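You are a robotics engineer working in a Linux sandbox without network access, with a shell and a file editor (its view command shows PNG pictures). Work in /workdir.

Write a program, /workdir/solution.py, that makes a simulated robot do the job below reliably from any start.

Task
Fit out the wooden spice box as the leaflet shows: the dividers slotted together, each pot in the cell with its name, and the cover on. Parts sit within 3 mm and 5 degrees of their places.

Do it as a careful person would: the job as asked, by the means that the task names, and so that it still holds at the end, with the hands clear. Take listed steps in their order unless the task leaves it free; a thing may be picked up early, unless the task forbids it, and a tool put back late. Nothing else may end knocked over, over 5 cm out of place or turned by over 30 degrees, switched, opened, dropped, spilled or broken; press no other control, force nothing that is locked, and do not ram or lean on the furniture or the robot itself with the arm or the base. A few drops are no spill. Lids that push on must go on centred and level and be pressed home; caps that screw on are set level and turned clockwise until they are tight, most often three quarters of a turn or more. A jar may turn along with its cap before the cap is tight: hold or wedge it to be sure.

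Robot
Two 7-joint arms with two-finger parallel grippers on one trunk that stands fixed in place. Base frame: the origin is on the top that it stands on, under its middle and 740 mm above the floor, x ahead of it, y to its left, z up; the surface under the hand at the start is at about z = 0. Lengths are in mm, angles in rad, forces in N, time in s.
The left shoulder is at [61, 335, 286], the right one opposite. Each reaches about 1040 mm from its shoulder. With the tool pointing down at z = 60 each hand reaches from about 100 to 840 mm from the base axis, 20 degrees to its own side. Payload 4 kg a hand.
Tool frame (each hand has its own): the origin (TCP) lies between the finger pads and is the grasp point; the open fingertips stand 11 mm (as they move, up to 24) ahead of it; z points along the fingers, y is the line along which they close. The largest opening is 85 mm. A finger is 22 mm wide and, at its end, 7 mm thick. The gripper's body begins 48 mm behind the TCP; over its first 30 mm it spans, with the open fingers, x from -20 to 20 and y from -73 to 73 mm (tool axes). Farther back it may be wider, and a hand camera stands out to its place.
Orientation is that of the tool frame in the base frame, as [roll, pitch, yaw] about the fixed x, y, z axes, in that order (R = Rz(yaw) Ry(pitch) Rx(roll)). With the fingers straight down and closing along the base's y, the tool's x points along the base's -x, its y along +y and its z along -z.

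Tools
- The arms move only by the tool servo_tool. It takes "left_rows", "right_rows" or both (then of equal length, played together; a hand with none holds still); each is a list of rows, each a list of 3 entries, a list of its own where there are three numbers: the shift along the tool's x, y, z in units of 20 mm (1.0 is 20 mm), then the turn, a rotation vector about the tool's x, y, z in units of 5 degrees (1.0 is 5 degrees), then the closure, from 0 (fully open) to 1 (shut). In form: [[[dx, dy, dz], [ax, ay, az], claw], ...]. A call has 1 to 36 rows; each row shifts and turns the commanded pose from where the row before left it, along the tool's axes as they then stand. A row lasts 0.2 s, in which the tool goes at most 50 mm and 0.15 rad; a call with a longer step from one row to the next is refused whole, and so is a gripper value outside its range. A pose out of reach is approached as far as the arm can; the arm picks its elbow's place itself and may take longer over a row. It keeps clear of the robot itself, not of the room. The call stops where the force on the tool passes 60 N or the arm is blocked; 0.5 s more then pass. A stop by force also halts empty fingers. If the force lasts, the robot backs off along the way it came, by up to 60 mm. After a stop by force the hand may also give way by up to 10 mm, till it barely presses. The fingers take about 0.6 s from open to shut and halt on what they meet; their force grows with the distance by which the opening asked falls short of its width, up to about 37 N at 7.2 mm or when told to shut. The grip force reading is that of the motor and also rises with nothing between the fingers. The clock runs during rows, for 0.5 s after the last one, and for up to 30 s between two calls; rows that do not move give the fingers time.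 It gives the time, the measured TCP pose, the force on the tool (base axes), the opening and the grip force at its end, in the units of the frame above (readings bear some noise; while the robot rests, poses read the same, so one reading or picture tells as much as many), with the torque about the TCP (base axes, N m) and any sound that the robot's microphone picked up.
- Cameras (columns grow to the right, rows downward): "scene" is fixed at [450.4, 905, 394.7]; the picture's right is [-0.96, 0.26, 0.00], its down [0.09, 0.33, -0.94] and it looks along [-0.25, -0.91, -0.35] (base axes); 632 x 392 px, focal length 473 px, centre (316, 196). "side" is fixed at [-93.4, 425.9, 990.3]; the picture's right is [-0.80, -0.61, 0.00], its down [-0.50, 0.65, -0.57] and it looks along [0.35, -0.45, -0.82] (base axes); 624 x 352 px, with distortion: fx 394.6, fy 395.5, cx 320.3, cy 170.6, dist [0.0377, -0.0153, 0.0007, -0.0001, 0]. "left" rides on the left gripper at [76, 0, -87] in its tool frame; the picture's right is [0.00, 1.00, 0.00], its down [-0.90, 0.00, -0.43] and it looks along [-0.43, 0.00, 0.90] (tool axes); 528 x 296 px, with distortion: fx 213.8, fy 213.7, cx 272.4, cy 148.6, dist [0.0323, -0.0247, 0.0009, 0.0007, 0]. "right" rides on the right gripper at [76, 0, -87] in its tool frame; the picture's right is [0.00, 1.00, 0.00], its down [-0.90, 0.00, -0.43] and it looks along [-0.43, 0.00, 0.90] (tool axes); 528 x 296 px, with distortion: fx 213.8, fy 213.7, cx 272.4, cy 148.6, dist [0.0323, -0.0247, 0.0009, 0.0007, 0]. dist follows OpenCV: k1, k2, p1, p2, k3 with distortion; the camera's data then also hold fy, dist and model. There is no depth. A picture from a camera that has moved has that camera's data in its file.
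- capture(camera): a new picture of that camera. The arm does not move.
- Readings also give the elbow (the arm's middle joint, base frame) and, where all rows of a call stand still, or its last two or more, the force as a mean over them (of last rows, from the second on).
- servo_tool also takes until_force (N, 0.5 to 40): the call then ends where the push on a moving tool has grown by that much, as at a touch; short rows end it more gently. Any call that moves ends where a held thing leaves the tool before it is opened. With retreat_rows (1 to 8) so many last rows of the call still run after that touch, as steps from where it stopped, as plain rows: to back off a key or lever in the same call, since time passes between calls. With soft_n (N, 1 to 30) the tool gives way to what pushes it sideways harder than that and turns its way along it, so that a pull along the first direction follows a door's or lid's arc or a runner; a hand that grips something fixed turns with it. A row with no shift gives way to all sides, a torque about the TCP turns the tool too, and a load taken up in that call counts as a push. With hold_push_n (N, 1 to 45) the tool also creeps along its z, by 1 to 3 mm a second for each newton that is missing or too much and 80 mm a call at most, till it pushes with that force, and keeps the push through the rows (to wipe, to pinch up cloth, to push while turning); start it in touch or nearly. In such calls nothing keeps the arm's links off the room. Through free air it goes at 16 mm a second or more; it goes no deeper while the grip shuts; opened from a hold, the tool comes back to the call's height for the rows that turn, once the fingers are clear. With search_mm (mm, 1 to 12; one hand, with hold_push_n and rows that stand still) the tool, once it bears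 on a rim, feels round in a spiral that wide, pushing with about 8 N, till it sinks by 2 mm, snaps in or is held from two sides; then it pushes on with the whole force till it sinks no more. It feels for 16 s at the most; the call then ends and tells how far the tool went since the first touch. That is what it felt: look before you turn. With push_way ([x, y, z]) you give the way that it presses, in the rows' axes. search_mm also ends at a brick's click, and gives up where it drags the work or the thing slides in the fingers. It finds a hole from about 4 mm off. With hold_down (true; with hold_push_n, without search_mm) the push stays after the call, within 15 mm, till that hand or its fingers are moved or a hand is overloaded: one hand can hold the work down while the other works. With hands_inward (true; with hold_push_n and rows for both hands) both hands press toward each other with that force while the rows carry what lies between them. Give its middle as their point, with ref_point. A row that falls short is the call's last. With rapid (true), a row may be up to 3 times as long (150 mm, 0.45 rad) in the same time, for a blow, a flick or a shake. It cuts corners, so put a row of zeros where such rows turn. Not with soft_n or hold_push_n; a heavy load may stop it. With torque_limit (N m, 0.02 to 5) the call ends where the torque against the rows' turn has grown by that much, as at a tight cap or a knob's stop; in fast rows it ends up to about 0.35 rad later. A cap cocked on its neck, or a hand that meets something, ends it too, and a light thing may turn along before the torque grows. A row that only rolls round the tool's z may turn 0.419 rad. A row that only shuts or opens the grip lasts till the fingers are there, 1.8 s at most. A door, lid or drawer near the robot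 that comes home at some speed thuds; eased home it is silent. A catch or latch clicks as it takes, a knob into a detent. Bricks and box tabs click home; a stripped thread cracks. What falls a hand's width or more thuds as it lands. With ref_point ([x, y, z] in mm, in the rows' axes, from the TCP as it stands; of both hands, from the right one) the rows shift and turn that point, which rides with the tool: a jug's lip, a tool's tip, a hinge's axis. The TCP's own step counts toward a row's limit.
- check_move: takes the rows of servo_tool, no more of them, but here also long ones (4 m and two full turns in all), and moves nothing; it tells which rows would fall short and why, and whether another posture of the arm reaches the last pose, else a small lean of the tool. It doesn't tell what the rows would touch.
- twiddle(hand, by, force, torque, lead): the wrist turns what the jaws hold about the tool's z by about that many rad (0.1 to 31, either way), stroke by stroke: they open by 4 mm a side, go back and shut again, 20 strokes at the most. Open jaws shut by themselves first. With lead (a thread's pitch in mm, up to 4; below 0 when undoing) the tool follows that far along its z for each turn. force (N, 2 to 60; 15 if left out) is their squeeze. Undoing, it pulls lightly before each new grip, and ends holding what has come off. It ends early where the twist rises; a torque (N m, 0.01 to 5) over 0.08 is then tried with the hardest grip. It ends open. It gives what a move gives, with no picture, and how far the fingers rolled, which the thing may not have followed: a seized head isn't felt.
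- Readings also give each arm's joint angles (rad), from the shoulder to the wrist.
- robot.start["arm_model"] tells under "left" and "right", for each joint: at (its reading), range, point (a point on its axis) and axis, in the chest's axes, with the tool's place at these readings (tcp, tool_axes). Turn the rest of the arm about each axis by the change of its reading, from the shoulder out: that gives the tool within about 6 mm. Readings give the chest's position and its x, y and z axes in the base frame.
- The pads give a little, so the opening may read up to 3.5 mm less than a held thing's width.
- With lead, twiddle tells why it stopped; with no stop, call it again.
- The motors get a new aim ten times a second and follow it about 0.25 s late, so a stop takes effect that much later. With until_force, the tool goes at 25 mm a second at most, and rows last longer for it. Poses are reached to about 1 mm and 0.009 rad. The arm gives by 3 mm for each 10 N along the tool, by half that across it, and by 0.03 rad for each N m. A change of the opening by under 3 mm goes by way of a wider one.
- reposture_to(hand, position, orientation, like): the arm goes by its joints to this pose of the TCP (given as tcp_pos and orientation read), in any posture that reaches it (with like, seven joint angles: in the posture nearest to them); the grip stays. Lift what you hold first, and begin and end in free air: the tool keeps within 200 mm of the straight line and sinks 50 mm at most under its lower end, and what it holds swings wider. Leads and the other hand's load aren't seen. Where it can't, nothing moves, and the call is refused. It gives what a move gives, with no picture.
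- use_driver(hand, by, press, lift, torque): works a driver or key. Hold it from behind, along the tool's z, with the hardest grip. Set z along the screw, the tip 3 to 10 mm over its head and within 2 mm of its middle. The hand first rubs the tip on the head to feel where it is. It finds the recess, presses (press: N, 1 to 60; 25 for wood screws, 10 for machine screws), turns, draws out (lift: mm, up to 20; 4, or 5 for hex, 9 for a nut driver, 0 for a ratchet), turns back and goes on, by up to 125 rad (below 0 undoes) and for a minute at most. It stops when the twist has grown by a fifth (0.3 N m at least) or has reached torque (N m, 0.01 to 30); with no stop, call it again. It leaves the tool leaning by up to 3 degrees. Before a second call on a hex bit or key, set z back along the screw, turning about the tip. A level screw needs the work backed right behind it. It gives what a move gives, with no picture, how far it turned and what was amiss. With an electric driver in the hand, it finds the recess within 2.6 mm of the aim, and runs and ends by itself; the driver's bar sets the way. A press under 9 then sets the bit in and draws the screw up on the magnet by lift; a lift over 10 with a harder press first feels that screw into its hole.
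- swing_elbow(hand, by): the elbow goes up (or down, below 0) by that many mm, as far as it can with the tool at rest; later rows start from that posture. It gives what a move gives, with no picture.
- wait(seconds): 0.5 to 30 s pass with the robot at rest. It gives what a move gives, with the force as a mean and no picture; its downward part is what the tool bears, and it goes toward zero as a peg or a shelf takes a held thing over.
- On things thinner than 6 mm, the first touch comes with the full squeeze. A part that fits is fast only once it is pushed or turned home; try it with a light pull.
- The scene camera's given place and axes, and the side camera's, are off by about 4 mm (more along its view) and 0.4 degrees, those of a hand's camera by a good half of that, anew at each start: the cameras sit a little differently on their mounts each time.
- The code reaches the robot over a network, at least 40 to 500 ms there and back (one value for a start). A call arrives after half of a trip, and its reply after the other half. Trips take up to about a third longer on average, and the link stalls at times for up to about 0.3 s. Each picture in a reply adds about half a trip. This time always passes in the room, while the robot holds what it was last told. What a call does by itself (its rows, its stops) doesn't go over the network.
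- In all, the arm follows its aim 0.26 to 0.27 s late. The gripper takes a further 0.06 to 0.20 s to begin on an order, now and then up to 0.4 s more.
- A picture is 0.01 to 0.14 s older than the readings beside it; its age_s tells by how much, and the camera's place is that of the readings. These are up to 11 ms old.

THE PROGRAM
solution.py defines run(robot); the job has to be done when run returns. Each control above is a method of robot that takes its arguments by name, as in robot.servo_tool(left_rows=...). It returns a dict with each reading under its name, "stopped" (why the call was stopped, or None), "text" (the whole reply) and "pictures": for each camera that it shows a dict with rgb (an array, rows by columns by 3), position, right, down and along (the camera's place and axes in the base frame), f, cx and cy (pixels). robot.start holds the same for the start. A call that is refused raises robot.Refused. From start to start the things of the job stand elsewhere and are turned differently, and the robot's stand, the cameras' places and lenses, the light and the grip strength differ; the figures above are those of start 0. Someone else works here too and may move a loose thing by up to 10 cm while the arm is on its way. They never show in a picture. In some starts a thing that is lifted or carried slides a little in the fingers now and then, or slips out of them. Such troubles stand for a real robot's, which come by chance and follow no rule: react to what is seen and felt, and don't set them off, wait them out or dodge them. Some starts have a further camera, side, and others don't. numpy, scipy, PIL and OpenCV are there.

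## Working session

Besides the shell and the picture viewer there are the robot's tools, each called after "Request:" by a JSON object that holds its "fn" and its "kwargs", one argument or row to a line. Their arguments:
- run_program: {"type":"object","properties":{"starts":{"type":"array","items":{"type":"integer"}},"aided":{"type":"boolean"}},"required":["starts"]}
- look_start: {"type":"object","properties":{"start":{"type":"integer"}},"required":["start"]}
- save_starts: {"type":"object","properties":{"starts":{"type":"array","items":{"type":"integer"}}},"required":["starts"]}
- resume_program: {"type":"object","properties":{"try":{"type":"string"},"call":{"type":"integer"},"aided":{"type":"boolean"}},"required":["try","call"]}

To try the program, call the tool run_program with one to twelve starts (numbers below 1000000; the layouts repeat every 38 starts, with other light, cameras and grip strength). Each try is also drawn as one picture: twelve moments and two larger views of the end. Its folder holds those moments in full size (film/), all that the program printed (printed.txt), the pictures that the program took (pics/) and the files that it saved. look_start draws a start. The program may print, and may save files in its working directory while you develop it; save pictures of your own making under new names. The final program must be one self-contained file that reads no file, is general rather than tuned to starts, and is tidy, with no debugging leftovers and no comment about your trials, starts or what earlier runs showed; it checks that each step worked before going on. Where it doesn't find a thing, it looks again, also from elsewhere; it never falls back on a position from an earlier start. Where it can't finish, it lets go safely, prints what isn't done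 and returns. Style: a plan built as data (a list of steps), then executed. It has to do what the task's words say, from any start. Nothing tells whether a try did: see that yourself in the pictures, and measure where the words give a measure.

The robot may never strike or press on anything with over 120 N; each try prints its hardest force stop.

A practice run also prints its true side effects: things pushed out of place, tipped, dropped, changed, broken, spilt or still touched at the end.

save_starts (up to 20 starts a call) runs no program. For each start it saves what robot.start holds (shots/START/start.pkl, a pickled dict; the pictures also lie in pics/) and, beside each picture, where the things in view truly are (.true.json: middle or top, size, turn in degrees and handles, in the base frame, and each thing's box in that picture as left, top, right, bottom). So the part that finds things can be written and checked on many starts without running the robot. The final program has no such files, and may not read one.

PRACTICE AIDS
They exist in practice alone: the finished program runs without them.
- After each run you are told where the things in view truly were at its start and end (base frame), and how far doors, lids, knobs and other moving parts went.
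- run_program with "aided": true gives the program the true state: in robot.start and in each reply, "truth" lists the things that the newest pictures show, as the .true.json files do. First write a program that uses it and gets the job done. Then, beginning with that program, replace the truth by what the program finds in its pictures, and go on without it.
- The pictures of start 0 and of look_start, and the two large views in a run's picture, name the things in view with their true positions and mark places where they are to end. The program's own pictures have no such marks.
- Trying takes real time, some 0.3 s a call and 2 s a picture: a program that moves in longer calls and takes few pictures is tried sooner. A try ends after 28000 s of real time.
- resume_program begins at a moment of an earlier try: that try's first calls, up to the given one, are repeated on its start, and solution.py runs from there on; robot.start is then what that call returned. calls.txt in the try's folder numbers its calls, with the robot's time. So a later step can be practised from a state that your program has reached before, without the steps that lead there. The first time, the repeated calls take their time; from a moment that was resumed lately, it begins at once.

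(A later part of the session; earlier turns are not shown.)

```bash
cd /workdir; cat src/c_sight.py
```

```text
# ---------------------------------------------------------------------------------------------
# Pictures
# ---------------------------------------------------------------------------------------------
def fingertip(gap):
    """How far the fingertips stand ahead of the TCP at this opening."""
    return float(np.interp(gap, [0, 25, 50, 70, 85], [23.8, 22.8, 19.8, 15.5, 11.0]))


def finger_outlines(gap):
    """Corners round the fingers and their links, in the tool frame."""
    parts = ([(12, -1, 1), (12, 8, 1), (12, -1, -38), (12, 16, -38)],
             [(14, 0, -36), (14, 20, -34), (20, -8, -55), (20, 42, -50), (20, 42, -75), (20, -8, -75)])
    return [[(face * x, side * (gap / 2 + out), fingertip(gap) + z) for x, out, z in part for face in (-1, 1)]
            for part in parts for side in (-1, 1)]


HAND_OUTLINES = [grid(x, y, z) for x, y, z in (([-25, 25], [-45, 45], [-48, -90]), ([-50, 50], [-50, 50], [-85, -300]),
                                               ([40, 110], [-25, 25], [-75, -130]))]


def tones(rgb):
    """Warmth, greenness and brightness of colours, on a log scale."""
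    red, green, blue = np.moveaxis(np.log(rgb + 12.0), -1, 0)
    return np.stack([red - blue, green - (red + blue) / 2, np.log((rgb.mean(-1) + 12.0) / 140)], -1)


# Against a grey table: least and most warmth, the greenness at each, its spread, least and most brightness.
PALETTE = {"table": (-0.06, 0.05, 0.0, 0.0, 0.025, -0.8, 0.3),
           "board": (0.06, 0.16, -0.005, -0.01, 0.022, -1.6, -0.4),
           "walnut": (0.4, 0.85, -0.06, -0.065, 0.035, -1.4, -0.2),
           "beech": (0.45, 0.85, 0.02, 0.025, 0.028, -1.2, 0.25),
           "paper": (0.2, 0.35, -0.005, 0.005, 0.025, -0.25, 0.8),
           "brass": (0.6, 1.4, 0.13, 0.29, 0.06, -0.9, 0.4),
           "turmeric": (1.1, 2.8, 0.2, 0.85, 0.12, -0.6, 0.2),
           "chilli": (0.5, 1.9, -0.2, -0.47, 0.08, -0.9, -0.1),
           "cardamom": (0.3, 0.8, 0.13, 0.36, 0.05, -0.9, 0.1),
           "salt": (0.15, 0.26, -0.02, -0.025, 0.02, -0.4, 0.8),
           "mustard": (0.25, 0.45, -0.045, -0.06, 0.03, -1.7, -0.5),
           "cumin": (0.5, 1.05, 0.02, 0.12, 0.035, -0.9, -0.2)}
TONE_RANGES = np.array([PALETTE[name] for name in MATERIALS], np.float32)


def likeness(tone, material):
    """From 0 to 1, how well tones suit a material, given by name or by numbers."""
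    number = MATERIALS.index(material) if isinstance(material, str) else material
    cold, warm, green_cold, green_warm, spread, dark, light = np.moveaxis(TONE_RANGES[number], -1, 0)
    warmth, green, bright = np.moveaxis(tone, -1, 0)
    nearest = np.clip(warmth, cold, warm)
    off = (((warmth - nearest) / (0.025 + 0.15 * np.abs(nearest))) ** 2
           + ((green - green_cold - (green_warm - green_cold) * (nearest - cold) / (warm - cold)) / spread) ** 2
           + ((bright - np.clip(bright, dark, light)) / 0.15) ** 2)
    return np.exp(-off / 2)


def background(tone):
    return np.maximum(likeness(tone, "table"), likeness(tone, "board"))


class Eye:
    """What is learnt about one hand's camera: how it really sits, and its colour cast."""

    def __init__(self):
        self.correction, self.calibrated = np.eye(4), False
        self.mounts, self.casts = [], []

    @property
    def mount(self):
        """The camera's nominal place on the tool, with the noise of the readings averaged out."""
        return self.mounts[0] @ twist(np.mean([untwist(inverse(self.mounts[0]) @ m) for m in self.mounts], 0))


class View:
    def __init__(self, picture, eye, tool, gap):
        self.eye = eye
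        axes = np.array([picture["right"], picture["down"], picture["along"]]).T
        self.given = shift(*picture["position"])
        self.given[:3, :3] = Rotation.from_matrix(axes).as_matrix()
        eye.mounts.append(inverse(tool) @ self.given)
        self.focal = np.array([picture["f"], picture.get("fy", picture["f"])])
        self.centre = np.array([picture["cx"], picture["cy"]])
        self.lens = picture.get("dist", [0.0] * 5)
        self.free = np.ones(picture["rgb"].shape[:2], np.uint8)
        self.hide([carry(self.tool, corners) for corners in finger_outlines(gap)])
        self.rgb = self.balanced(picture["rgb"].astype(np.float32))
        self.images = {}

    @property
    def camera(self):
        return self.given @ self.eye.correction

    @property
    def origin(self):
        return self.camera[:3, 3]

    @property
    def tool(self):
        """The tool's pose, finer than the arm reads it."""
        return self.given @ inverse(self.eye.mount)

    def hide(self, solids):
        """Leave out the pixels behind some convex solids, each given by its corners."""
        clear = np.ones_like(self.free)
        for corners in solids:
            between = np.linspace(corners[:, None], corners[None], 12).reshape(-1, 3)
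            pixels, depth = self.project(between, limit=1.7)
            if depth.max() > 10:
                cv2.fillConvexPoly(clear, cv2.convexHull(pixels[depth > 10].round().astype(np.int32)), 0)
        self.free = self.free & cv2.erode(clear, np.ones((5, 5), np.uint8), borderValue=0)

    def without(self, things):
        view = copy.copy(self)
        view.hide([corners for thing in things for corners in thing.corners])
        return view

    def balanced(self, rgb):
        """The picture scaled so that the table, which is the bluest large area, is mid grey."""
        smooth = cv2.blur(rgb, (5, 5))[self.free > 0]
        smooth = smooth[(smooth.min(-1) > 0.6 * np.median(smooth)) & (smooth.max(-1) < 252)]
        warmth = np.log(smooth[:, 0] / smooth[:, 2])
        self.eye.casts.append(np.percentile(warmth, 5))
        bluest = max(np.median(self.eye.casts), np.percentile(warmth, 0.5))
        return rgb * (128 / np.median(smooth[warmth < bluest + 0.04], axis=0)).astype(np.float32)

    def looks_like(self, material):
        """An image of how well each pixel suits a material; "ground" and "stuff" are each other's opposites."""
        if material not in self.images:
            tone = tones(self.rgb)
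            if material in ("ground", "stuff"):
                like = np.abs(background(tone) - (material == "stuff"))
            else:
                like = likeness(tone, material)
            self.images[material] = cv2.GaussianBlur(like.astype(np.float32), (0, 0), 0.7)
        return self.images[material]

    def project(self, points, limit=1.6):
        """Pixels of points in the base frame, and their depths."""
        local = carry(inverse(self.camera), points)
        x, y = np.moveaxis(local[..., :2] / np.maximum(local[..., 2:], 1.0), -1, 0)
        k1, k2, p1, p2, k3 = self.lens
        r2 = np.minimum(x * x + y * y, limit ** 2)
        scale = 1 + r2 * (k1 + r2 * (k2 + r2 * k3))
        bent = np.stack([x * scale + 2 * p1 * x * y + p2 * (r2 + 2 * x * x),
                         y * scale + p1 * (r2 + 2 * y * y) + 2 * p2 * x * y], -1)
        return bent * self.focal + self.centre, local[..., 2]

    def sample(self, image, points):
        """An image's values at points in the base frame, and whether each point is in the picture."""
        pixels, depth = self.project(points)
        pixels = np.where(depth[..., None] > 20, pixels, -9).astype(np.float32)
        rows = pixels.reshape(-1, pixels.shape[-2], 2)
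        values = cv2.remap(image, rows, None, cv2.INTER_LINEAR, borderMode=cv2.BORDER_REPLICATE)
        seen = cv2.remap(self.free, rows, None, cv2.INTER_NEAREST) > 0
        return values.reshape(depth.shape + image.shape[2:]), seen.reshape(depth.shape)


# ---------------------------------------------------------------------------------------------
# Fitting a shape's edges to pictures
# ---------------------------------------------------------------------------------------------
ON_TABLE = np.array([30, 30, 0.02, 1e-4, 1e-4, 0.3])         # how far each of the six ways may give
FIXED = np.array([4, 4, 4, 0.02, 0.02, 0.02]) / 1000
PROPPED = np.array([30, 30, 8, 0.08, 0.08, 0.3])
ANYHOW = np.array([30, 30, 30, 0.3, 0.3, 0.3])
MOUNT_ERROR = np.array([2.5, 2.5, 4.0, 0.005, 0.005, 0.005])


def find_edges(view, thing, others, reach):
    """Look across each visible edge of a thing, by up to reach pixels, for the edge in the picture.

    Gives the edges' points, the directions across them in pixels per mm, the misses in pixels,
    and weights, which are zero where no fitting edge shows.
    """
    eye = view.origin
    points, tangents = thing.shape.edges(carry(inverse(thing.pose), eye))
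    points, tangents = carry(thing.pose, points), tangents @ thing.pose[:3, :3].T
    seen = view.sample(view.free, points)[1]
    points, across = points[seen], unit(np.cross(tangents[seen], points[seen] - eye))
    if not seen.any():
        return points, across, np.zeros(0), np.zeros(0)
    pixels = view.project(points)[0]
    along = unit(view.project(points + 0.1 * tangents[seen])[0] - pixels)
    moved = view.project(points + 0.1 * across)[0] - pixels
    scale = 10 * np.abs(along[:, 0] * moved[:, 1] - along[:, 1] * moved[:, 0]) + 1e-6
    pixel = across / scale[:, None]
    rays = points + np.array([-2, -0.05, 0.05, 2])[:, None, None] * pixel - eye
    depth, material, upward, owner = (a.reshape(4, -1) for a in cast([thing, *others], eye, rays.reshape(-1, 3)))
    face = material * 2 + (upward > 0.7)
    front = depth[1:3].min(0)
    keep = ((np.abs(front - 1) * np.linalg.norm(rays[1], axis=-1) < 2.5) & (face[1] != face[2])
            & (face[0] == face[1]) & (face[2] == face[3]) & (owner[1:3] == 0).any(0))
    if not keep.any():
        return points[keep], across[keep], np.zeros(0), np.zeros(0)
    points, pixel, material, upward = points[keep], pixel[keep], material[1:3, keep], upward[1:3, keep]
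    steps = np.arange(-reach - 3, reach + 3.1, 0.5)
    rgb, seen = view.sample(view.rgb, points[:, None] + steps[:, None] * pixel[:, None])
    slope = 2 * gaussian_filter1d(rgb, 1.4, axis=1, order=1)
    strength = np.linalg.norm(slope, axis=-1)
    tone = tones(rgb)
    like = likeness(tone[None], material[..., None])
    like = np.where(material[..., None] == 0, 1 - like[::-1], like)
    suits = (0.2 + np.roll(like[0], 4, 1)) * (0.2 + np.roll(like[1], -4, 1)) / 1.44
    shaded = (material[0] == material[1])[:, None]
    suits *= np.where(shaded, 0.5 * (slope.sum(-1) * (upward[1] - upward[0])[:, None] > 0), 1)
    peak = (strength >= np.roll(strength, 1, 1)) & (strength >= np.roll(strength, -1, 1)) & (np.abs(steps) <= reach)
    worth = suits * strength / (strength + 15) * (peak & seen & np.roll(seen, 4, 1) & np.roll(seen, -4, 1))
    best = (worth * np.exp(-0.5 * (steps / reach) ** 2)).argmax(1).clip(1, len(steps) - 2)
    each = np.arange(len(best))
    before, top, after = (strength[each, best + k] for k in (-1, 0, 1))
    miss = steps[best] + 0.25 * ((after - before) / (2 * top - before - after + 1e-6)).clip(-1, 1)
    return points, (across * scale[:, None])[keep], miss, worth[each, best] * (top > 3)


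def fit(thing, views, others=(), freedom=ON_TABLE, reaches=(6, 4, 2.5, 2), axes=None, calibrate=None):
    """Move a thing till its edges lie on those in the views; with calibrate, correct that eye too.

    The freedom counts along axes, by default the base frame's in the thing's middle. Gives the
    share of the thing's visible edges that were found in place.
    """
    start = axes = shift(*thing.middle) if axes is None else axes
    offset, found = inverse(axes) @ thing.pose, 0.0
    for reach in reaches:
        slopes, misses, weights = [], [], []
        for view in views:
            points, across, miss, weight = find_edges(view, thing, others, reach)
            slope = [np.c_[across @ pose[:3, :3], np.cross(points - pose[:3, 3], across) @ pose[:3, :3]]
                     for pose in (axes, view.camera)]
            slopes.append(np.c_[slope[0], -slope[1] * (view.eye is calibrate)])
            misses.append(miss)
            weights.append(weight)
        slope, miss, weight = np.vstack(slopes), np.concatenate(misses), np.concatenate(weights)
        if len(miss) < 12:
            return 0.0
        drift = np.r_[untwist(inverse(start) @ axes), untwist(calibrate.correction if calibrate else np.eye(4))]
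        stiffness, step = 1 / np.r_[freedom, MOUNT_ERROR] ** 2, np.zeros(12)
        for width in reach * np.array([0.8, 0.5, 0.35, 0.25, 0.25]):
            trust = weight / (1 + ((miss - slope @ step) / width) ** 2) ** 2
            step = np.linalg.solve((slope.T * trust) @ slope + np.diag(stiffness),
                                   (slope.T * trust) @ miss - stiffness * drift)
        axes = axes @ twist(step[:6])
        thing.pose = axes @ offset
        if calibrate:
            calibrate.correction = calibrate.correction @ twist(step[6:])
        found = np.mean((np.abs(miss - slope @ step) < 1) & (weight > 0.06))
    return found
```

```bash
cd /workdir; cat src/d_search.py
```

```text
# ---------------------------------------------------------------------------------------------
# Searching: a pattern is a list of (material, points) that is slid over the table
# ---------------------------------------------------------------------------------------------
UNSEEN = 0.25                                   # what a place counts for where no picture shows it
SKY = np.array([0.0, 0.0, 1e4])


class Chart:
    """What some views show of a square grid of places round a centre, at any height."""

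    def __init__(self, views, centre, half, cell):
        self.views, self.cell, self.maps = views, cell, {}
        self.xs, self.ys = (c + np.arange(-h, h + cell / 2, cell) for c, h in zip(centre, np.broadcast_to(half, 2)))
        self.places = grid(self.xs, self.ys).reshape(len(self.xs), len(self.ys), 2)

    def map(self, material, z):
        """How much each place at about this height looks like a material; nearer views count more."""
        z = round(z / self.cell / 1.5) * self.cell * 1.5
        if (material, z) not in self.maps:
            points = np.dstack([self.places, np.full(self.places.shape[:2], z)])
            total, weights = np.full(points.shape[:2], 1e-3 * UNSEEN), 1e-3
            for view in self.views:
                like, seen = view.sample(view.looks_like(material), points)
                weight = seen * 300 ** 2 / ((points - view.origin) ** 2).sum(-1)
                total, weights = total + weight * like, weights + weight
            self.maps[material, z] = (total / weights).astype(np.float32)
        return self.maps[material, z]

    def mean(self, material, points):
        """For each place, the mean of a map over points given from that place."""
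        steps = np.round(points[:, :2] / self.cell).astype(int)
        rim, (rows, columns) = np.abs(steps).max() + 1, self.places.shape[:2]
        total, padded = np.zeros((rows, columns), np.float32), {}
        for (i, j), z in zip(steps + rim, points[:, 2]):
            plain = self.map(material, z)
            if id(plain) not in padded:
                padded[id(plain)] = np.pad(plain, rim, constant_values=UNSEEN)
            total += padded[id(plain)][i:i + rows, j:j + columns]
        return total / len(points)

    def score(self, pattern):
        """From 0 to 1 for each place; a pattern scores well only where all of its parts show."""
        return np.exp(np.mean([np.log(self.mean(*part) + 0.03) for part in pattern], 0))

    def best(self, pattern, yaws):
        """The best score of a pattern at any of these yaws, and the level pose that has it."""
        found = []
        for yaw in yaws:
            score = self.score([(material, carry(turn(z=yaw), points)) for material, points in pattern])
            found.append((score.max(), flat(*self.places.reshape(-1, 2)[score.argmax()], 0, yaw)))
        return max(found, key=lambda entry: entry[0])


def pattern_of(things, eye=SKY, count=40, margin=(16, 22)):
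    """Some points of each material that the things show to an eye, and of the ground round them."""
    corners = np.vstack([carry(t.pose, grid(*np.c_[t.shape.low, t.shape.high])) for t in things])
    low, high = corners.min(0) - 25, corners.max(0) + 25
    xs, ys = np.arange(low[0], high[0], 1.5), np.arange(low[1], high[1], 1.5)
    level = grid(xs, ys, [(low[2] + high[2]) / 2])
    depth, material, _, owner = cast(things, eye, level - eye)
    points = np.where(owner[:, None] < 0, level, eye + np.minimum(depth, 9)[:, None] * (level - eye))
    outside = 1.5 * cv2.distanceTransform((owner < 0).reshape(len(xs), -1).astype(np.uint8), cv2.DIST_L2, 3).ravel()
    parts = [("ground", (outside > margin[0]) & (outside < margin[1]))]
    for number in np.unique(material[owner >= 0]):
        area = ((material == number) & (owner >= 0)).reshape(len(xs), -1).astype(np.uint8)
        inside = cv2.distanceTransform(area, cv2.DIST_L2, 3).ravel()
        parts.append((MATERIALS[number], inside >= min(0.5 * inside.max(), 4)))
    pick = np.random.default_rng(0).permutation
    return [(name, points[pick(np.flatnonzero(where))[:count]]) for name, where in parts if where.sum() > 30]


COVER_PATTERN = pattern_of([Thing("cover", shift(z=COVER_REST))])


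def divider_pattern(kind, top):
    half, middle = DIVIDER_HALF[kind], top - DIVIDER_HEIGHT / 2
    along = np.linspace(6 - half, half - 6, 12)
    parts = [("beech", grid(along, [0], [top, middle])), ("ground", grid(along, [-20, 20], [middle]))]
    for end in (-1, 1):
        parts.append(("beech", grid(end * (half - np.array([5, 12])), [0], [top, middle])))
        parts.append(("ground", grid(end * (half + np.array([8, 16])), [0], [top, top - DIVIDER_HEIGHT])))
    return parts


def leaflet_pattern():
    """The foot of the leaflet, in a frame in the middle of its front edge, with y pointing back."""
    along, slope = np.linspace(-200, 200, 15), np.tan(LEAFLET_LEAN)
    parts = [("paper", grid(along, [6], [6 / slope])), ("ground", grid(along, [-10], [0]))]
    for end in (-1, 1):
        parts.append(("stuff", np.array([(end * x, slope * z, z) for x in (195, 203) for z in (8, 25, 45)])))
        parts.append(("ground", grid(end * np.array([220, 228]), [0, 8, 16], [0])))
    return parts


def walls(chart, foot):
    """The walls where the table ends behind the leaflet and to its right."""
    ground = cv2.erode((chart.map("ground", 0) > 0.8).astype(np.uint8), np.ones((5, 5), np.uint8))
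    places = np.c_[chart.places[ground > 0], np.zeros(ground.sum())]
    places = places[(places - foot[:3, 3]) @ foot[:3, 1] < 330]
    ways = [(foot @ turn(z=angle))[:3, 1] for angle in np.arange(-8, 8.1, 0.5) * DEG]
    back = min(ways, key=lambda way: np.percentile(places @ way, 99.9) - np.mean(places @ way))
    return [(way, np.percentile(places @ way, 99.9)) for way in (back, np.cross(back, [0, 0, 1]))]


# ---------------------------------------------------------------------------------------------
# Pots, which may stand, lean or lie
# ---------------------------------------------------------------------------------------------
def ring(radius, z, count=16):
    angles = np.arange(count) * 2 * np.pi / count
    return np.c_[radius * np.cos(angles), radius * np.sin(angles), np.full(count, z)]


ANY_POT = [("stuff", np.vstack([ring(8, 30, 4), ring(17, 30, 8)])), ("stuff", ring(12, 42, 8)),
           ("brass", np.vstack([ring(22, 45), ring(22, 33), ring(12, 45, 8)])),
           ("ground", ring(42, 30)), ("ground", ring(48, 30))]


def pot_places(chart, others):
    """Places that look like a pot and are not taken by other things, the likeliest first."""
    score = chart.score(ANY_POT)
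    peaks = (score == maximum_filter(score, int(44 / chart.cell))) & (score > 0.45)
    peaks &= chart.mean("stuff", ring(10, 30)) > 0.6
    places = chart.places[peaks][np.argsort(-score[peaks])]
    for thing in others:
        local = carry(inverse(thing.pose), np.c_[places, np.full(len(places), thing.middle[2])])
        places = places[np.maximum(thing.shape.low - local, local - thing.shape.high).max(-1) > 8]
    return places


def spice_scores(pose, views):
    """For each spice, the share of a pot at this pose that has its colour; glare passes for salt."""
    shares = []
    for view in views:
        points = dict(pattern_of([Thing("salt", pose)], view.origin, count=200)).get("salt", pose[None, :3, 3])
        rgb, seen = view.sample(view.rgb, points)
        if seen.mean() > 0.5:
            shares.append([likeness(tones(rgb[seen]), name).mean() * (0.4 if name == "salt" else 1) for name in CELLS])
    return dict(zip(CELLS, np.mean(shares or [np.zeros(len(CELLS))], 0)))


def agreement(thing, view, others, centre):
    """Over how many square mm round a point the colours suit a thing that stands as given."""
    points = carry(view.camera, carry(inverse(view.camera), centre) + grid(*[np.arange(-55, 55, 1.5)] * 2, [0]))
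    material = cast([thing, *others], view.origin, points - view.origin)[1]
    rgb, seen = view.sample(view.rgb, points)
    tone, material = tones(rgb[seen]), material[seen]
    ground = background(tone)
    return np.where(material == 0, ground, (1 - ground + likeness(tone, material)) / 2).sum() * 1.5 ** 2


def resting(pot, eye, grounds):
    """Poses much like the pot's, along the same line of sight, in which it stands or lies flat."""
    quarters = np.round(tilt_of(pot.pose) / (90 * DEG))
    if abs(tilt_of(pot.pose) - quarters * 90 * DEG) > 12 * DEG:
        return []
    way = np.arctan2(pot.pose[1, 2], pot.pose[0, 2]) if quarters == 1 else yaw_of(pot.pose)
    sight = (pot.middle - eye) / (pot.middle - eye)[2]
    return [flat(*eye + sight * (ground + (POT_RADIUS if quarters == 1 else POT_HEIGHT / 2) - eye[2]), way)
            @ turn(y=quarters * 90 * DEG) @ shift(z=-POT_HEIGHT / 2) for ground in grounds]


def fit_pot(kind, guesses, view, others, reaches=(10, 7, 4, 2.5, 2)):
    """The pot that fits a view best from some guessed poses, and the share of its edges that were found."""
    centre = carry(guesses[0], [0, 0, POT_HEIGHT / 2])
    boxed = any(t.kind == "box" and (np.abs(carry(inverse(t.pose), centre))[:2] < BOX_INNER).all() for t in others)
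    grounds, found = [FLOOR_Z] if boxed else [0, BOARD_Z], []

    def attempt(pose, freedom, bonus):
        pot = Thing(kind, pose)
        share = fit(pot, [view], others, freedom, reaches)
        tilt = tilt_of(pot.pose)
        foot = pot.middle[2] - POT_RADIUS * np.sin(tilt) - POT_HEIGHT / 2 * abs(np.cos(tilt))
        adrift = abs(foot - np.clip(foot, min(grounds), max(grounds)))
        found.append((agreement(pot, view, others, centre) + 500 * share + bonus - 25 * adrift, pot, share))

    for pose in guesses:
        attempt(pose, ANYHOW, 0)
    for start in (Thing(kind, guesses[0]), max(found, key=lambda entry: entry[0])[1]):
        for pose in resting(start, view.origin, grounds):
            attempt(pose, ON_TABLE, 70)
    return max(found, key=lambda entry: entry[0])[1:]


def find_pot(view, place, others, name=None):
    """The pot within a finger's width of a place, and the share of its edges that were found."""
    chart = Chart([view], place, 64, 2.0)
    near = np.linalg.norm(chart.places - place, axis=-1) < 24
    guesses = []
    for tilt, count in ((0, 1), (20, 8), (90, 16), (180, 1)):
        for way in np.arange(count) * 2 * np.pi / count:
            pose = flat(0, 0, 30, way) @ turn(y=tilt * DEG) @ shift(z=-POT_HEIGHT / 2)
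            pattern = pattern_of([Thing("salt", pose)], view.origin - [*place, 0], margin=(3, 7))
            score = near * chart.score([("stuff" if material == "salt" else material, points)
                                        for material, points in pattern])
            guesses.append((score.max(), shift(*chart.places.reshape(-1, 2)[score.argmax()]) @ pose))
    likeliest = sorted(guesses, key=lambda guess: -guess[0])[:4]
    scores = spice_scores(likeliest[0][1], [view])
    return fit_pot(name or max(scores, key=scores.get), [pose for _, pose in guesses[:1] + likeliest], view, others)


def fine_detail(image):
    return image - cv2.GaussianBlur(image, (0, 0), 2.5)


def label_image(name):
    """The middle of a lid at two pixels a mm: a white label with the name in black."""
    ink = np.zeros((120, 800), np.uint8)
    cv2.putText(ink, name.upper(), (20, 90), cv2.FONT_HERSHEY_SIMPLEX, 2.5, 255, 10)
    x, y, width, height = cv2.boundingRect(ink)
    size = 2 * np.round(5 * np.array(LETTERING[name])).astype(int)
    ink = cv2.resize(ink[y:y + height, x:x + width], size, interpolation=cv2.INTER_AREA)
    label = 1 - np.pad(ink, [[(114 - size[1]) // 2] * 2, [(364 - size[0]) // 2] * 2]) / np.float32(255)
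    lid = np.pad(label, [[23, 23], [18, 18]], constant_values=0.9 if name == "salt" else 0.4)
    lid = cv2.GaussianBlur(cv2.resize(lid, (80, 32), interpolation=cv2.INTER_AREA), (0, 0), 1.1)
    return fine_detail(lid)[2:-2, 4:-4]


def read_label(name, pose, view, reach=3):
    """A pot's pose, turned and shifted by up to reach to where its name shows best, and how clearly it does."""
    half = int(2 * reach) + 42
    axis = (np.arange(2 * half) - half + 0.5) / 2
    points = carry(pose, grid(-axis, axis, [POT_HEIGHT])[:, [1, 0, 2]]).reshape(2 * half, 2 * half, 3)
    lid, label = fine_detail(np.log(view.sample(view.rgb, points)[0][..., 1] + 25)), label_image(name)
    margins = (np.array(lid.shape) - label.shape) // 2 - int(2 * reach)

    def match(angle):
        turned = cv2.warpAffine(lid, cv2.getRotationMatrix2D((half - 0.5, half - 0.5), -angle, 1), lid.shape)
        scores = cv2.matchTemplate(turned[margins[0]:-margins[0], margins[1]:-margins[1]], label, cv2.TM_CCOEFF_NORMED)
        _, score, _, (column, row) = cv2.minMaxLoc(scores)
        return score, angle, (column - int(2 * reach)) / 2, (int(2 * reach) - row) / 2

    rough = max(map(match, np.arange(0.0, 360, 3)))[1]
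    score, angle, x, y = max(map(match, rough + np.arange(-2, 2.1, 0.5)))
    return pose @ turn(z=angle * DEG) @ shift(x, y), score
```

```bash
cd /workdir; cat src/e_arm.py
```

```text
# ---------------------------------------------------------------------------------------------
# Room to move: solids measured against a hand made of balls
# ---------------------------------------------------------------------------------------------
def capsule(start, end, radius):
    """The distance function of a rod with round ends."""
    start, along = np.array(start, float), np.subtract(end, start)

    def distance(points):
        share = np.clip((points - start) @ along / (along @ along), 0, 1)
        return np.linalg.norm(points - start - share[..., None] * along, axis=-1) - radius
    return distance


def wall(normal, offset):
    return lambda points: offset - points @ np.array(normal, float)


def hand_balls(gap):
    """Fingers, links, body, camera and wrist as rows of x, y, z, radius, margins included."""
    tip = fingertip(gap)
    balls = [(x, side * (gap / 2 + r), tip - back, r)
             for side in (-1, 1) for x in (-7.5, 0, 7.5)
             for back, r in ((4, 4), (10, 4.5), (17, 5.5), (25, 7), (34, 9))]
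    balls += [(0, side * (gap / 2 + out), z, 24)
              for side in (-1, 1) for out, z in ((10, -42), (14, -60), (0, -75))]
    balls += [(0, 0, -70, 26), (0, 0, -105, 48), (0, 0, -145, 58), (0, 0, -200, 56),
              (0, 0, -255, 56), (0, 0, -310, 64)]
    balls += [(84, 0, -100, 34), (55, 0, -125, 34), (-45, 0, -130, 32),
              (55, -25, -175, 34), (55, 25, -175, 34)]
    return np.array(balls, float)


# ---------------------------------------------------------------------------------------------
# An arm
# ---------------------------------------------------------------------------------------------
OPEN = 85.0
ROW_MM, ROW_RAD, MAX_ROWS = 45.0, 0.14, 34
GRID_MM, GRID_RAD = 1.0, 0.5 * DEG              # the finest steps that the arm takes
SAFE_Z = 85.0                                   # nothing loose on the table is higher
HIGH_Z = 330.0                                  # from here up, an arm may change its posture
CAMERA_AT = np.array([76.0, 0.0, -87.0])
HOMES = {"left": pointing_down((300, 100, 430), 90 * DEG), "right": pointing_down((350, -524, 430), 90 * DEG)}


class Arm:
    def __init__(self, robot, side):
        self.robot, self.side = robot, side
        self.reading = robot.start
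        self.opening = OPEN
        self.load = np.zeros((0, 4))            # balls round what is held, in the tool frame
        self.eye = Eye()
        model = robot.start["arm_model"][side]
        points = np.vstack([model["point"], model["tcp"]]) + robot.start["chest position"]
        self.shoulder = np.r_[points[0, :2], points[1, 2]]
        links = np.diff(points[[1, 3, 5, 7]], axis=0)
        self.upper, self.fore, self.hand = np.linalg.norm(links, axis=1)
        self.signs = np.ones(7)
        self.signs[::2] = np.sign((np.array(model["axis"])[::2] * np.vstack([[0, 0, 1], links])).sum(1))

    # -- readings --
    @property
    def pose(self):
        pose = shift(*self.reading[self.side + "_tcp_pos"])
        pose[:3, :3] = Rotation.from_euler("xyz", self.reading[self.side + "_orientation"]).as_matrix()
        return pose

    @property
    def gap(self):
        return self.reading[self.side + "_finger_gap"]

    @property
    def force(self):
        return np.array(self.reading[self.side + "_ft_force"])

    @property
    def angles(self):
        return np.array(self.reading[self.side + "_joint angles"])

    @property
    def wound(self):
        """Whether the shoulder or the wrist has turned over, or the roll is at its end."""
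        return min(self.angles[[1, 5]]) < -0.3 or (np.abs(self.angles[[2, 4, 6]]) > [1.25, 1.9, 2.98]).any()

    def solids(self, pose=None, margin=0):
        """This arm, as it stands or at a pose, as something that the other one has to keep away from."""
        elbow = self.reading[self.side + "_elbow"] if pose is None else self.elbow(self.wrist(pose))
        pose = self.pose if pose is None else pose
        return [capsule(start, end, radius + margin) for start, end, radius in (
            (self.shoulder, elbow, 65), (elbow, self.wrist(pose), 65), (self.wrist(pose), carry(pose, [0, 0, -40]), 80),
            (carry(pose, CAMERA_AT), carry(pose, [0, 0, -150]), 45))]

    # -- kinematics, with the elbow up --
    def wrist(self, pose):
        return pose[..., :3, 3] - self.hand * pose[..., :3, 2]

    def bearing(self, point):
        return np.arctan2(point[..., 1] - self.shoulder[1], point[..., 0] - self.shoulder[0])

    def bend(self, wrist):
        """Shoulder and elbow angles that bring the wrist to these points."""
        out = wrist - self.shoulder
        span = np.linalg.norm(out, axis=-1)
        elbow = np.arccos(np.clip((span ** 2 - self.upper ** 2 - self.fore ** 2)
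                                  / (2 * self.upper * self.fore), -1, 1))
        lift = np.arccos(out[..., 2] / span) - np.arctan2(self.fore * np.sin(elbow),
                                                          self.upper + self.fore * np.cos(elbow))
        return lift, elbow

    def elbow(self, wrist):
        lift = self.bend(wrist)[0][..., None]
        outward = unit((wrist - self.shoulder) * [1, 1, 0])
        return self.shoulder + self.upper * (np.sin(lift) * outward + np.cos(lift) * [0, 0, 1])

    def wrist_angles(self, poses):
        """The forearm's turn, the fold between it and the tool, and the tool's roll."""
        wrist = self.wrist(poses)
        ahead, aside = unit(wrist - self.elbow(wrist)), unit(np.cross([0, 0, 1], wrist - self.shoulder))
        rest = np.stack([np.cross(aside, ahead), aside, ahead], -2) @ poses[..., :3, :3]
        return (np.arctan2(rest[..., 1, 2], rest[..., 0, 2]), np.arccos(np.clip(rest[..., 2, 2], -1, 1)),
                np.arctan2(-rest[..., 2, 1], rest[..., 2, 0]))

    def roll(self, poses):
        """The tool's roll from the middle of its range, counted as a turn about the upward vertical."""
        return -self.wrist_angles(poses)[2]

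    def joints(self, pose):
        wrist = self.wrist(pose)
        lift, elbow = self.bend(wrist)
        return self.signs * [self.bearing(wrist), lift, 0, elbow, *self.wrist_angles(pose)]

    def reaches(self, poses, spare=0.0):
        """Which of these poses keep the joints short of their ends and the wrist bent, with so much to spare."""
        wrist = self.wrist(poses)
        elbow, (forearm, fold, roll) = self.bend(wrist)[1], self.wrist_angles(poses)
        return ((elbow > 0.35 + spare) & (elbow < 2.5 - spare / 3) & (fold > 0.2 + spare / 2) & (fold < 1.98 - spare)
                & (np.abs(self.bearing(wrist)) < 2.0 - spare) & (np.abs(forearm) < 1.7 - 2 * spare)
                & (np.abs(roll) < 2.95 - 2.5 * spare))

    @property
    def balls(self):
        return np.vstack([hand_balls(self.gap), self.load])

    def room(self, poses, solids, balls):
        """The least clearance from the solids of these balls and the forearm at each pose."""
        centres = np.einsum("nij,kj->nki", poses[:, :3, :3], balls[:, :3]) + poses[:, None, :3, 3]
        wrist = self.wrist(poses)
        forearm = [wrist + share * (self.elbow(wrist) - wrist) for share in (0.3, 0.65, 1.0)]
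        centres = np.concatenate([centres, np.stack(forearm, 1)], 1)
        radii = np.r_[balls[:, 3], 60, 60, 70]
        return np.min([(solid(centres) - radii).min(1) for solid in solids], axis=0)

    def costs(self, stations, solids, gap, least=0.0):
        """How awkward it is to pass each column of these poses; infinite without the least room."""
        costs = np.full(len(stations[0]), np.inf)
        able = np.all([self.reaches(poses, 0.12) for poses in stations], 0)
        room = np.full(len(costs), np.inf)
        for poses in stations:
            if able.any():
                room[able] = np.minimum(room[able], self.room(poses[able], solids, hand_balls(gap)))
                able &= room > least
        poses = stations[0][able]
        lean, elbow = np.arccos(np.clip(-poses[:, 2, 2], -1, 1)), self.bend(self.wrist(poses))[1]
        _, fold, roll = self.wrist_angles(poses)
        costs[able] = (8 * lean + 0.1 * roll ** 2 + np.interp(room[able], [-10, 0, 10], [20, 1.5, 0])
                       + 3 * np.maximum(np.abs(elbow - 1.5) - 0.7, 0) + 3 * np.maximum(0.45 - fold, 0))
        return costs

    # -- paths --
    def sweep(self, start, end, round_base):
        """Poses from start to end, straight or round the arm's base, turning the way the wrist can."""
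        ends = []
        for pose in (start, end):
            wrist, (yaw, swing) = self.wrist(pose), yaw_and_swing(pose)
            bearing = self.bearing(wrist)
            place = [bearing, np.hypot(*(wrist - self.shoulder)[:2]), pose[2, 3]] if round_base else pose[:3, 3]
            rough = bearing + np.pi + self.roll(pose)
            ends.append(np.r_[place, rough + wrap(yaw - rough), swing])
        poses = []
        for state in np.linspace(*ends, 25):
            pose = flat(*state[:4]) @ DOWN @ turn(*state[4:])
            if round_base:
                pose[:2, 3] = (self.shoulder[:2] + self.hand * pose[:2, 2]
                               + state[1] * np.array([np.cos(state[0]), np.sin(state[0])]))
            poses.append(pose)
        return poses

    def route(self, start, end, solids):
        """The lowest clear path between two poses that passes over all loose things, or None."""
        balls = self.balls
        ends = self.room(np.array([start, end]), solids, balls)
        lowest = np.array([(carry(pose, balls[:, :3])[:, 2] - balls[:, 3]).min() for pose in (start, end)])
        for height in SAFE_Z + np.array([0, 30, 70, 120, 180, 250]):
            rise, fall = np.maximum(height - lowest, 0)
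            for round_base in (False, True):
                poses = np.array([shift(z=z) @ start for z in np.linspace(0, rise, 8)]
                                 + self.sweep(shift(z=rise) @ start, shift(z=fall) @ end, round_base)
                                 + [shift(z=z) @ end for z in np.linspace(fall, 0, 8)])
                away = np.linalg.norm(poses[:, None, :3, 3] - [start[:3, 3], end[:3, 3]], axis=-1)
                needed = np.minimum(12, (ends - 1 + 0.15 * np.maximum(away - 40, 0)).min(1))
                if (self.room(poses, solids, balls) >= needed).all() and self.reaches(poses[away.min(1) > 25]).all():
                    return poses
        return None

    def detour(self, start, end, solids):
        """A clear path by way of a pose in free air, or None."""
        rng = np.random.default_rng(0)
        choices = self.sweep(start, end, True)[::12] + [pointing_down(pose[:3, 3], heading(pose)) for pose in (start, end)]
        for spread, near in zip(np.linspace(20, 200, 100), itertools.cycle(choices)):
            via = shift(*rng.normal(0, spread, 2), max(190 - near[2, 3], 0) + rng.uniform(0, 80)) @ near
            if self.costs([via[None]], solids, self.gap)[0] < np.inf:
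                legs = self.route(start, via, solids), self.route(via, end, solids)
                if legs[0] is not None and legs[1] is not None:
                    return np.concatenate(legs)
        return None

    # -- moves --
    def rows(self, steps):
        claw = float(np.clip(1 - self.opening / OPEN, 0, 1))
        return [[(step[:3] / 20).tolist(), (step[3:] / (5 * DEG)).tolist(), claw] for step in steps]

    def send(self, steps, **options):
        """Play steps given in the tool's axes; return why the call was stopped, if it was."""
        self.reading = self.robot.servo_tool(**{self.side + "_rows": self.rows(steps)}, **options)
        return self.reading["stopped"]

    @staticmethod
    def paced(poses, speed):
        """Steps along the poses that keep within a row's limits and start and end gently."""
        parts = np.array([untwist(inverse(a) @ b) for a, b in zip(poses, poses[1:])])
        effort = np.r_[0, np.cumsum(1e-9 + np.maximum(np.linalg.norm(parts[:, :3], axis=1) / ROW_MM,
                                                      np.linalg.norm(parts[:, 3:], axis=1) / ROW_RAD))]
        count = int(np.ceil(effort[-1] / speed)) + 1
        pace = np.minimum(np.minimum(np.arange(count), np.arange(count)[::-1]) + 1, 2)
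        marks = [poses[0]]
        for at in np.cumsum(pace) / pace.sum() * effort[-1]:
            k = min(np.searchsorted(effort, at) - 1, len(parts) - 1)
            marks.append(poses[k] @ twist(parts[k] * (at - effort[k]) / (effort[k + 1] - effort[k])))
        return [untwist(inverse(a) @ b) for a, b in zip(marks, marks[1:])]

    def follow(self, poses, speed=1.0):
        steps = self.paced(poses, speed) + [np.zeros(6)]
        for first in range(0, len(steps), MAX_ROWS):
            stopped = self.send(steps[first:first + MAX_ROWS])
            if stopped:
                raise Trouble(f"the {self.side} arm was stopped: {stopped}")

    def at(self, pose, mm=8.0, angle=2.5 * DEG):
        error = untwist(inverse(pose) @ self.pose)
        return np.linalg.norm(error[:3]) < mm and np.linalg.norm(error[3:]) < angle

    def go(self, pose, solids):
        """Travel through free air to a pose, and see that the arm gets there in its usual posture."""
        for attempt in range(3):
            if self.pose[2, 3] > HIGH_Z and abs(self.angles[2]) > 0.3:
                self.straighten(self.pose)
            poses = self.route(self.pose, pose, solids)
            if poses is None:
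                poses = self.detour(self.pose, pose, solids)
            if poses is None:
                raise Trouble(f"the {self.side} arm has no clear way")
            self.follow(poses, 0.8 if len(self.load) else 1.0)
            sag = self.elbow(self.wrist(self.pose))[2] - self.reading[self.side + "_elbow"][2]
            if sag > 45 and self.angles[1] > 0:
                self.reading = self.robot.swing_elbow(hand=self.side, by=float(sag))
            if self.at(pose) and (attempt or not self.wound):
                return
            if self.wound:
                self.go_home()
        raise Trouble(f"the {self.side} arm fell short")

    def go_home(self):
        """From any posture: straight up, in toward the shoulder, and by the joints to the arm's home."""
        start = self.pose
        raised = shift(z=max(HIGH_Z - start[2, 3], 0)) @ start
        out = raised[:2, 3] - self.shoulder[:2]
        self.follow([start, raised, shift(*-unit(out) * max(np.hypot(*out) - 350, 0), 380 - raised[2, 3]) @ raised])
        self.straighten(HOMES[self.side])

    def slide(self, pose, speed=0.6):
        """Go straight to a nearby pose."""
        self.follow([self.pose, pose], speed)

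    def step(self, way, rotation=(0, 0, 0), rows=1, rest=1, **options):
        """Shift and turn the tool, along the base's axes, in equal rows; then stand still for some."""
        into = self.pose[:3, :3].T
        return self.send([np.r_[into @ way, into @ rotation] / rows] * rows + [np.zeros(6)] * rest, **options)

    def straighten(self, pose):
        """Go by the joints to a pose in free air, with the elbow up and the wrist unwound."""
        self.reading = self.robot.reposture_to(
            hand=self.side, position=pose[:3, 3].tolist(), like=self.joints(pose).tolist(),
            orientation=Rotation.from_matrix(pose[:3, :3]).as_euler("xyz").tolist())

    def set_opening(self, opening):
        self.opening = opening
        self.send([np.zeros(6)])

    def look(self):
        return View(self.robot.capture(camera=self.side)["pictures"][self.side], self.eye, self.pose, self.gap)
```

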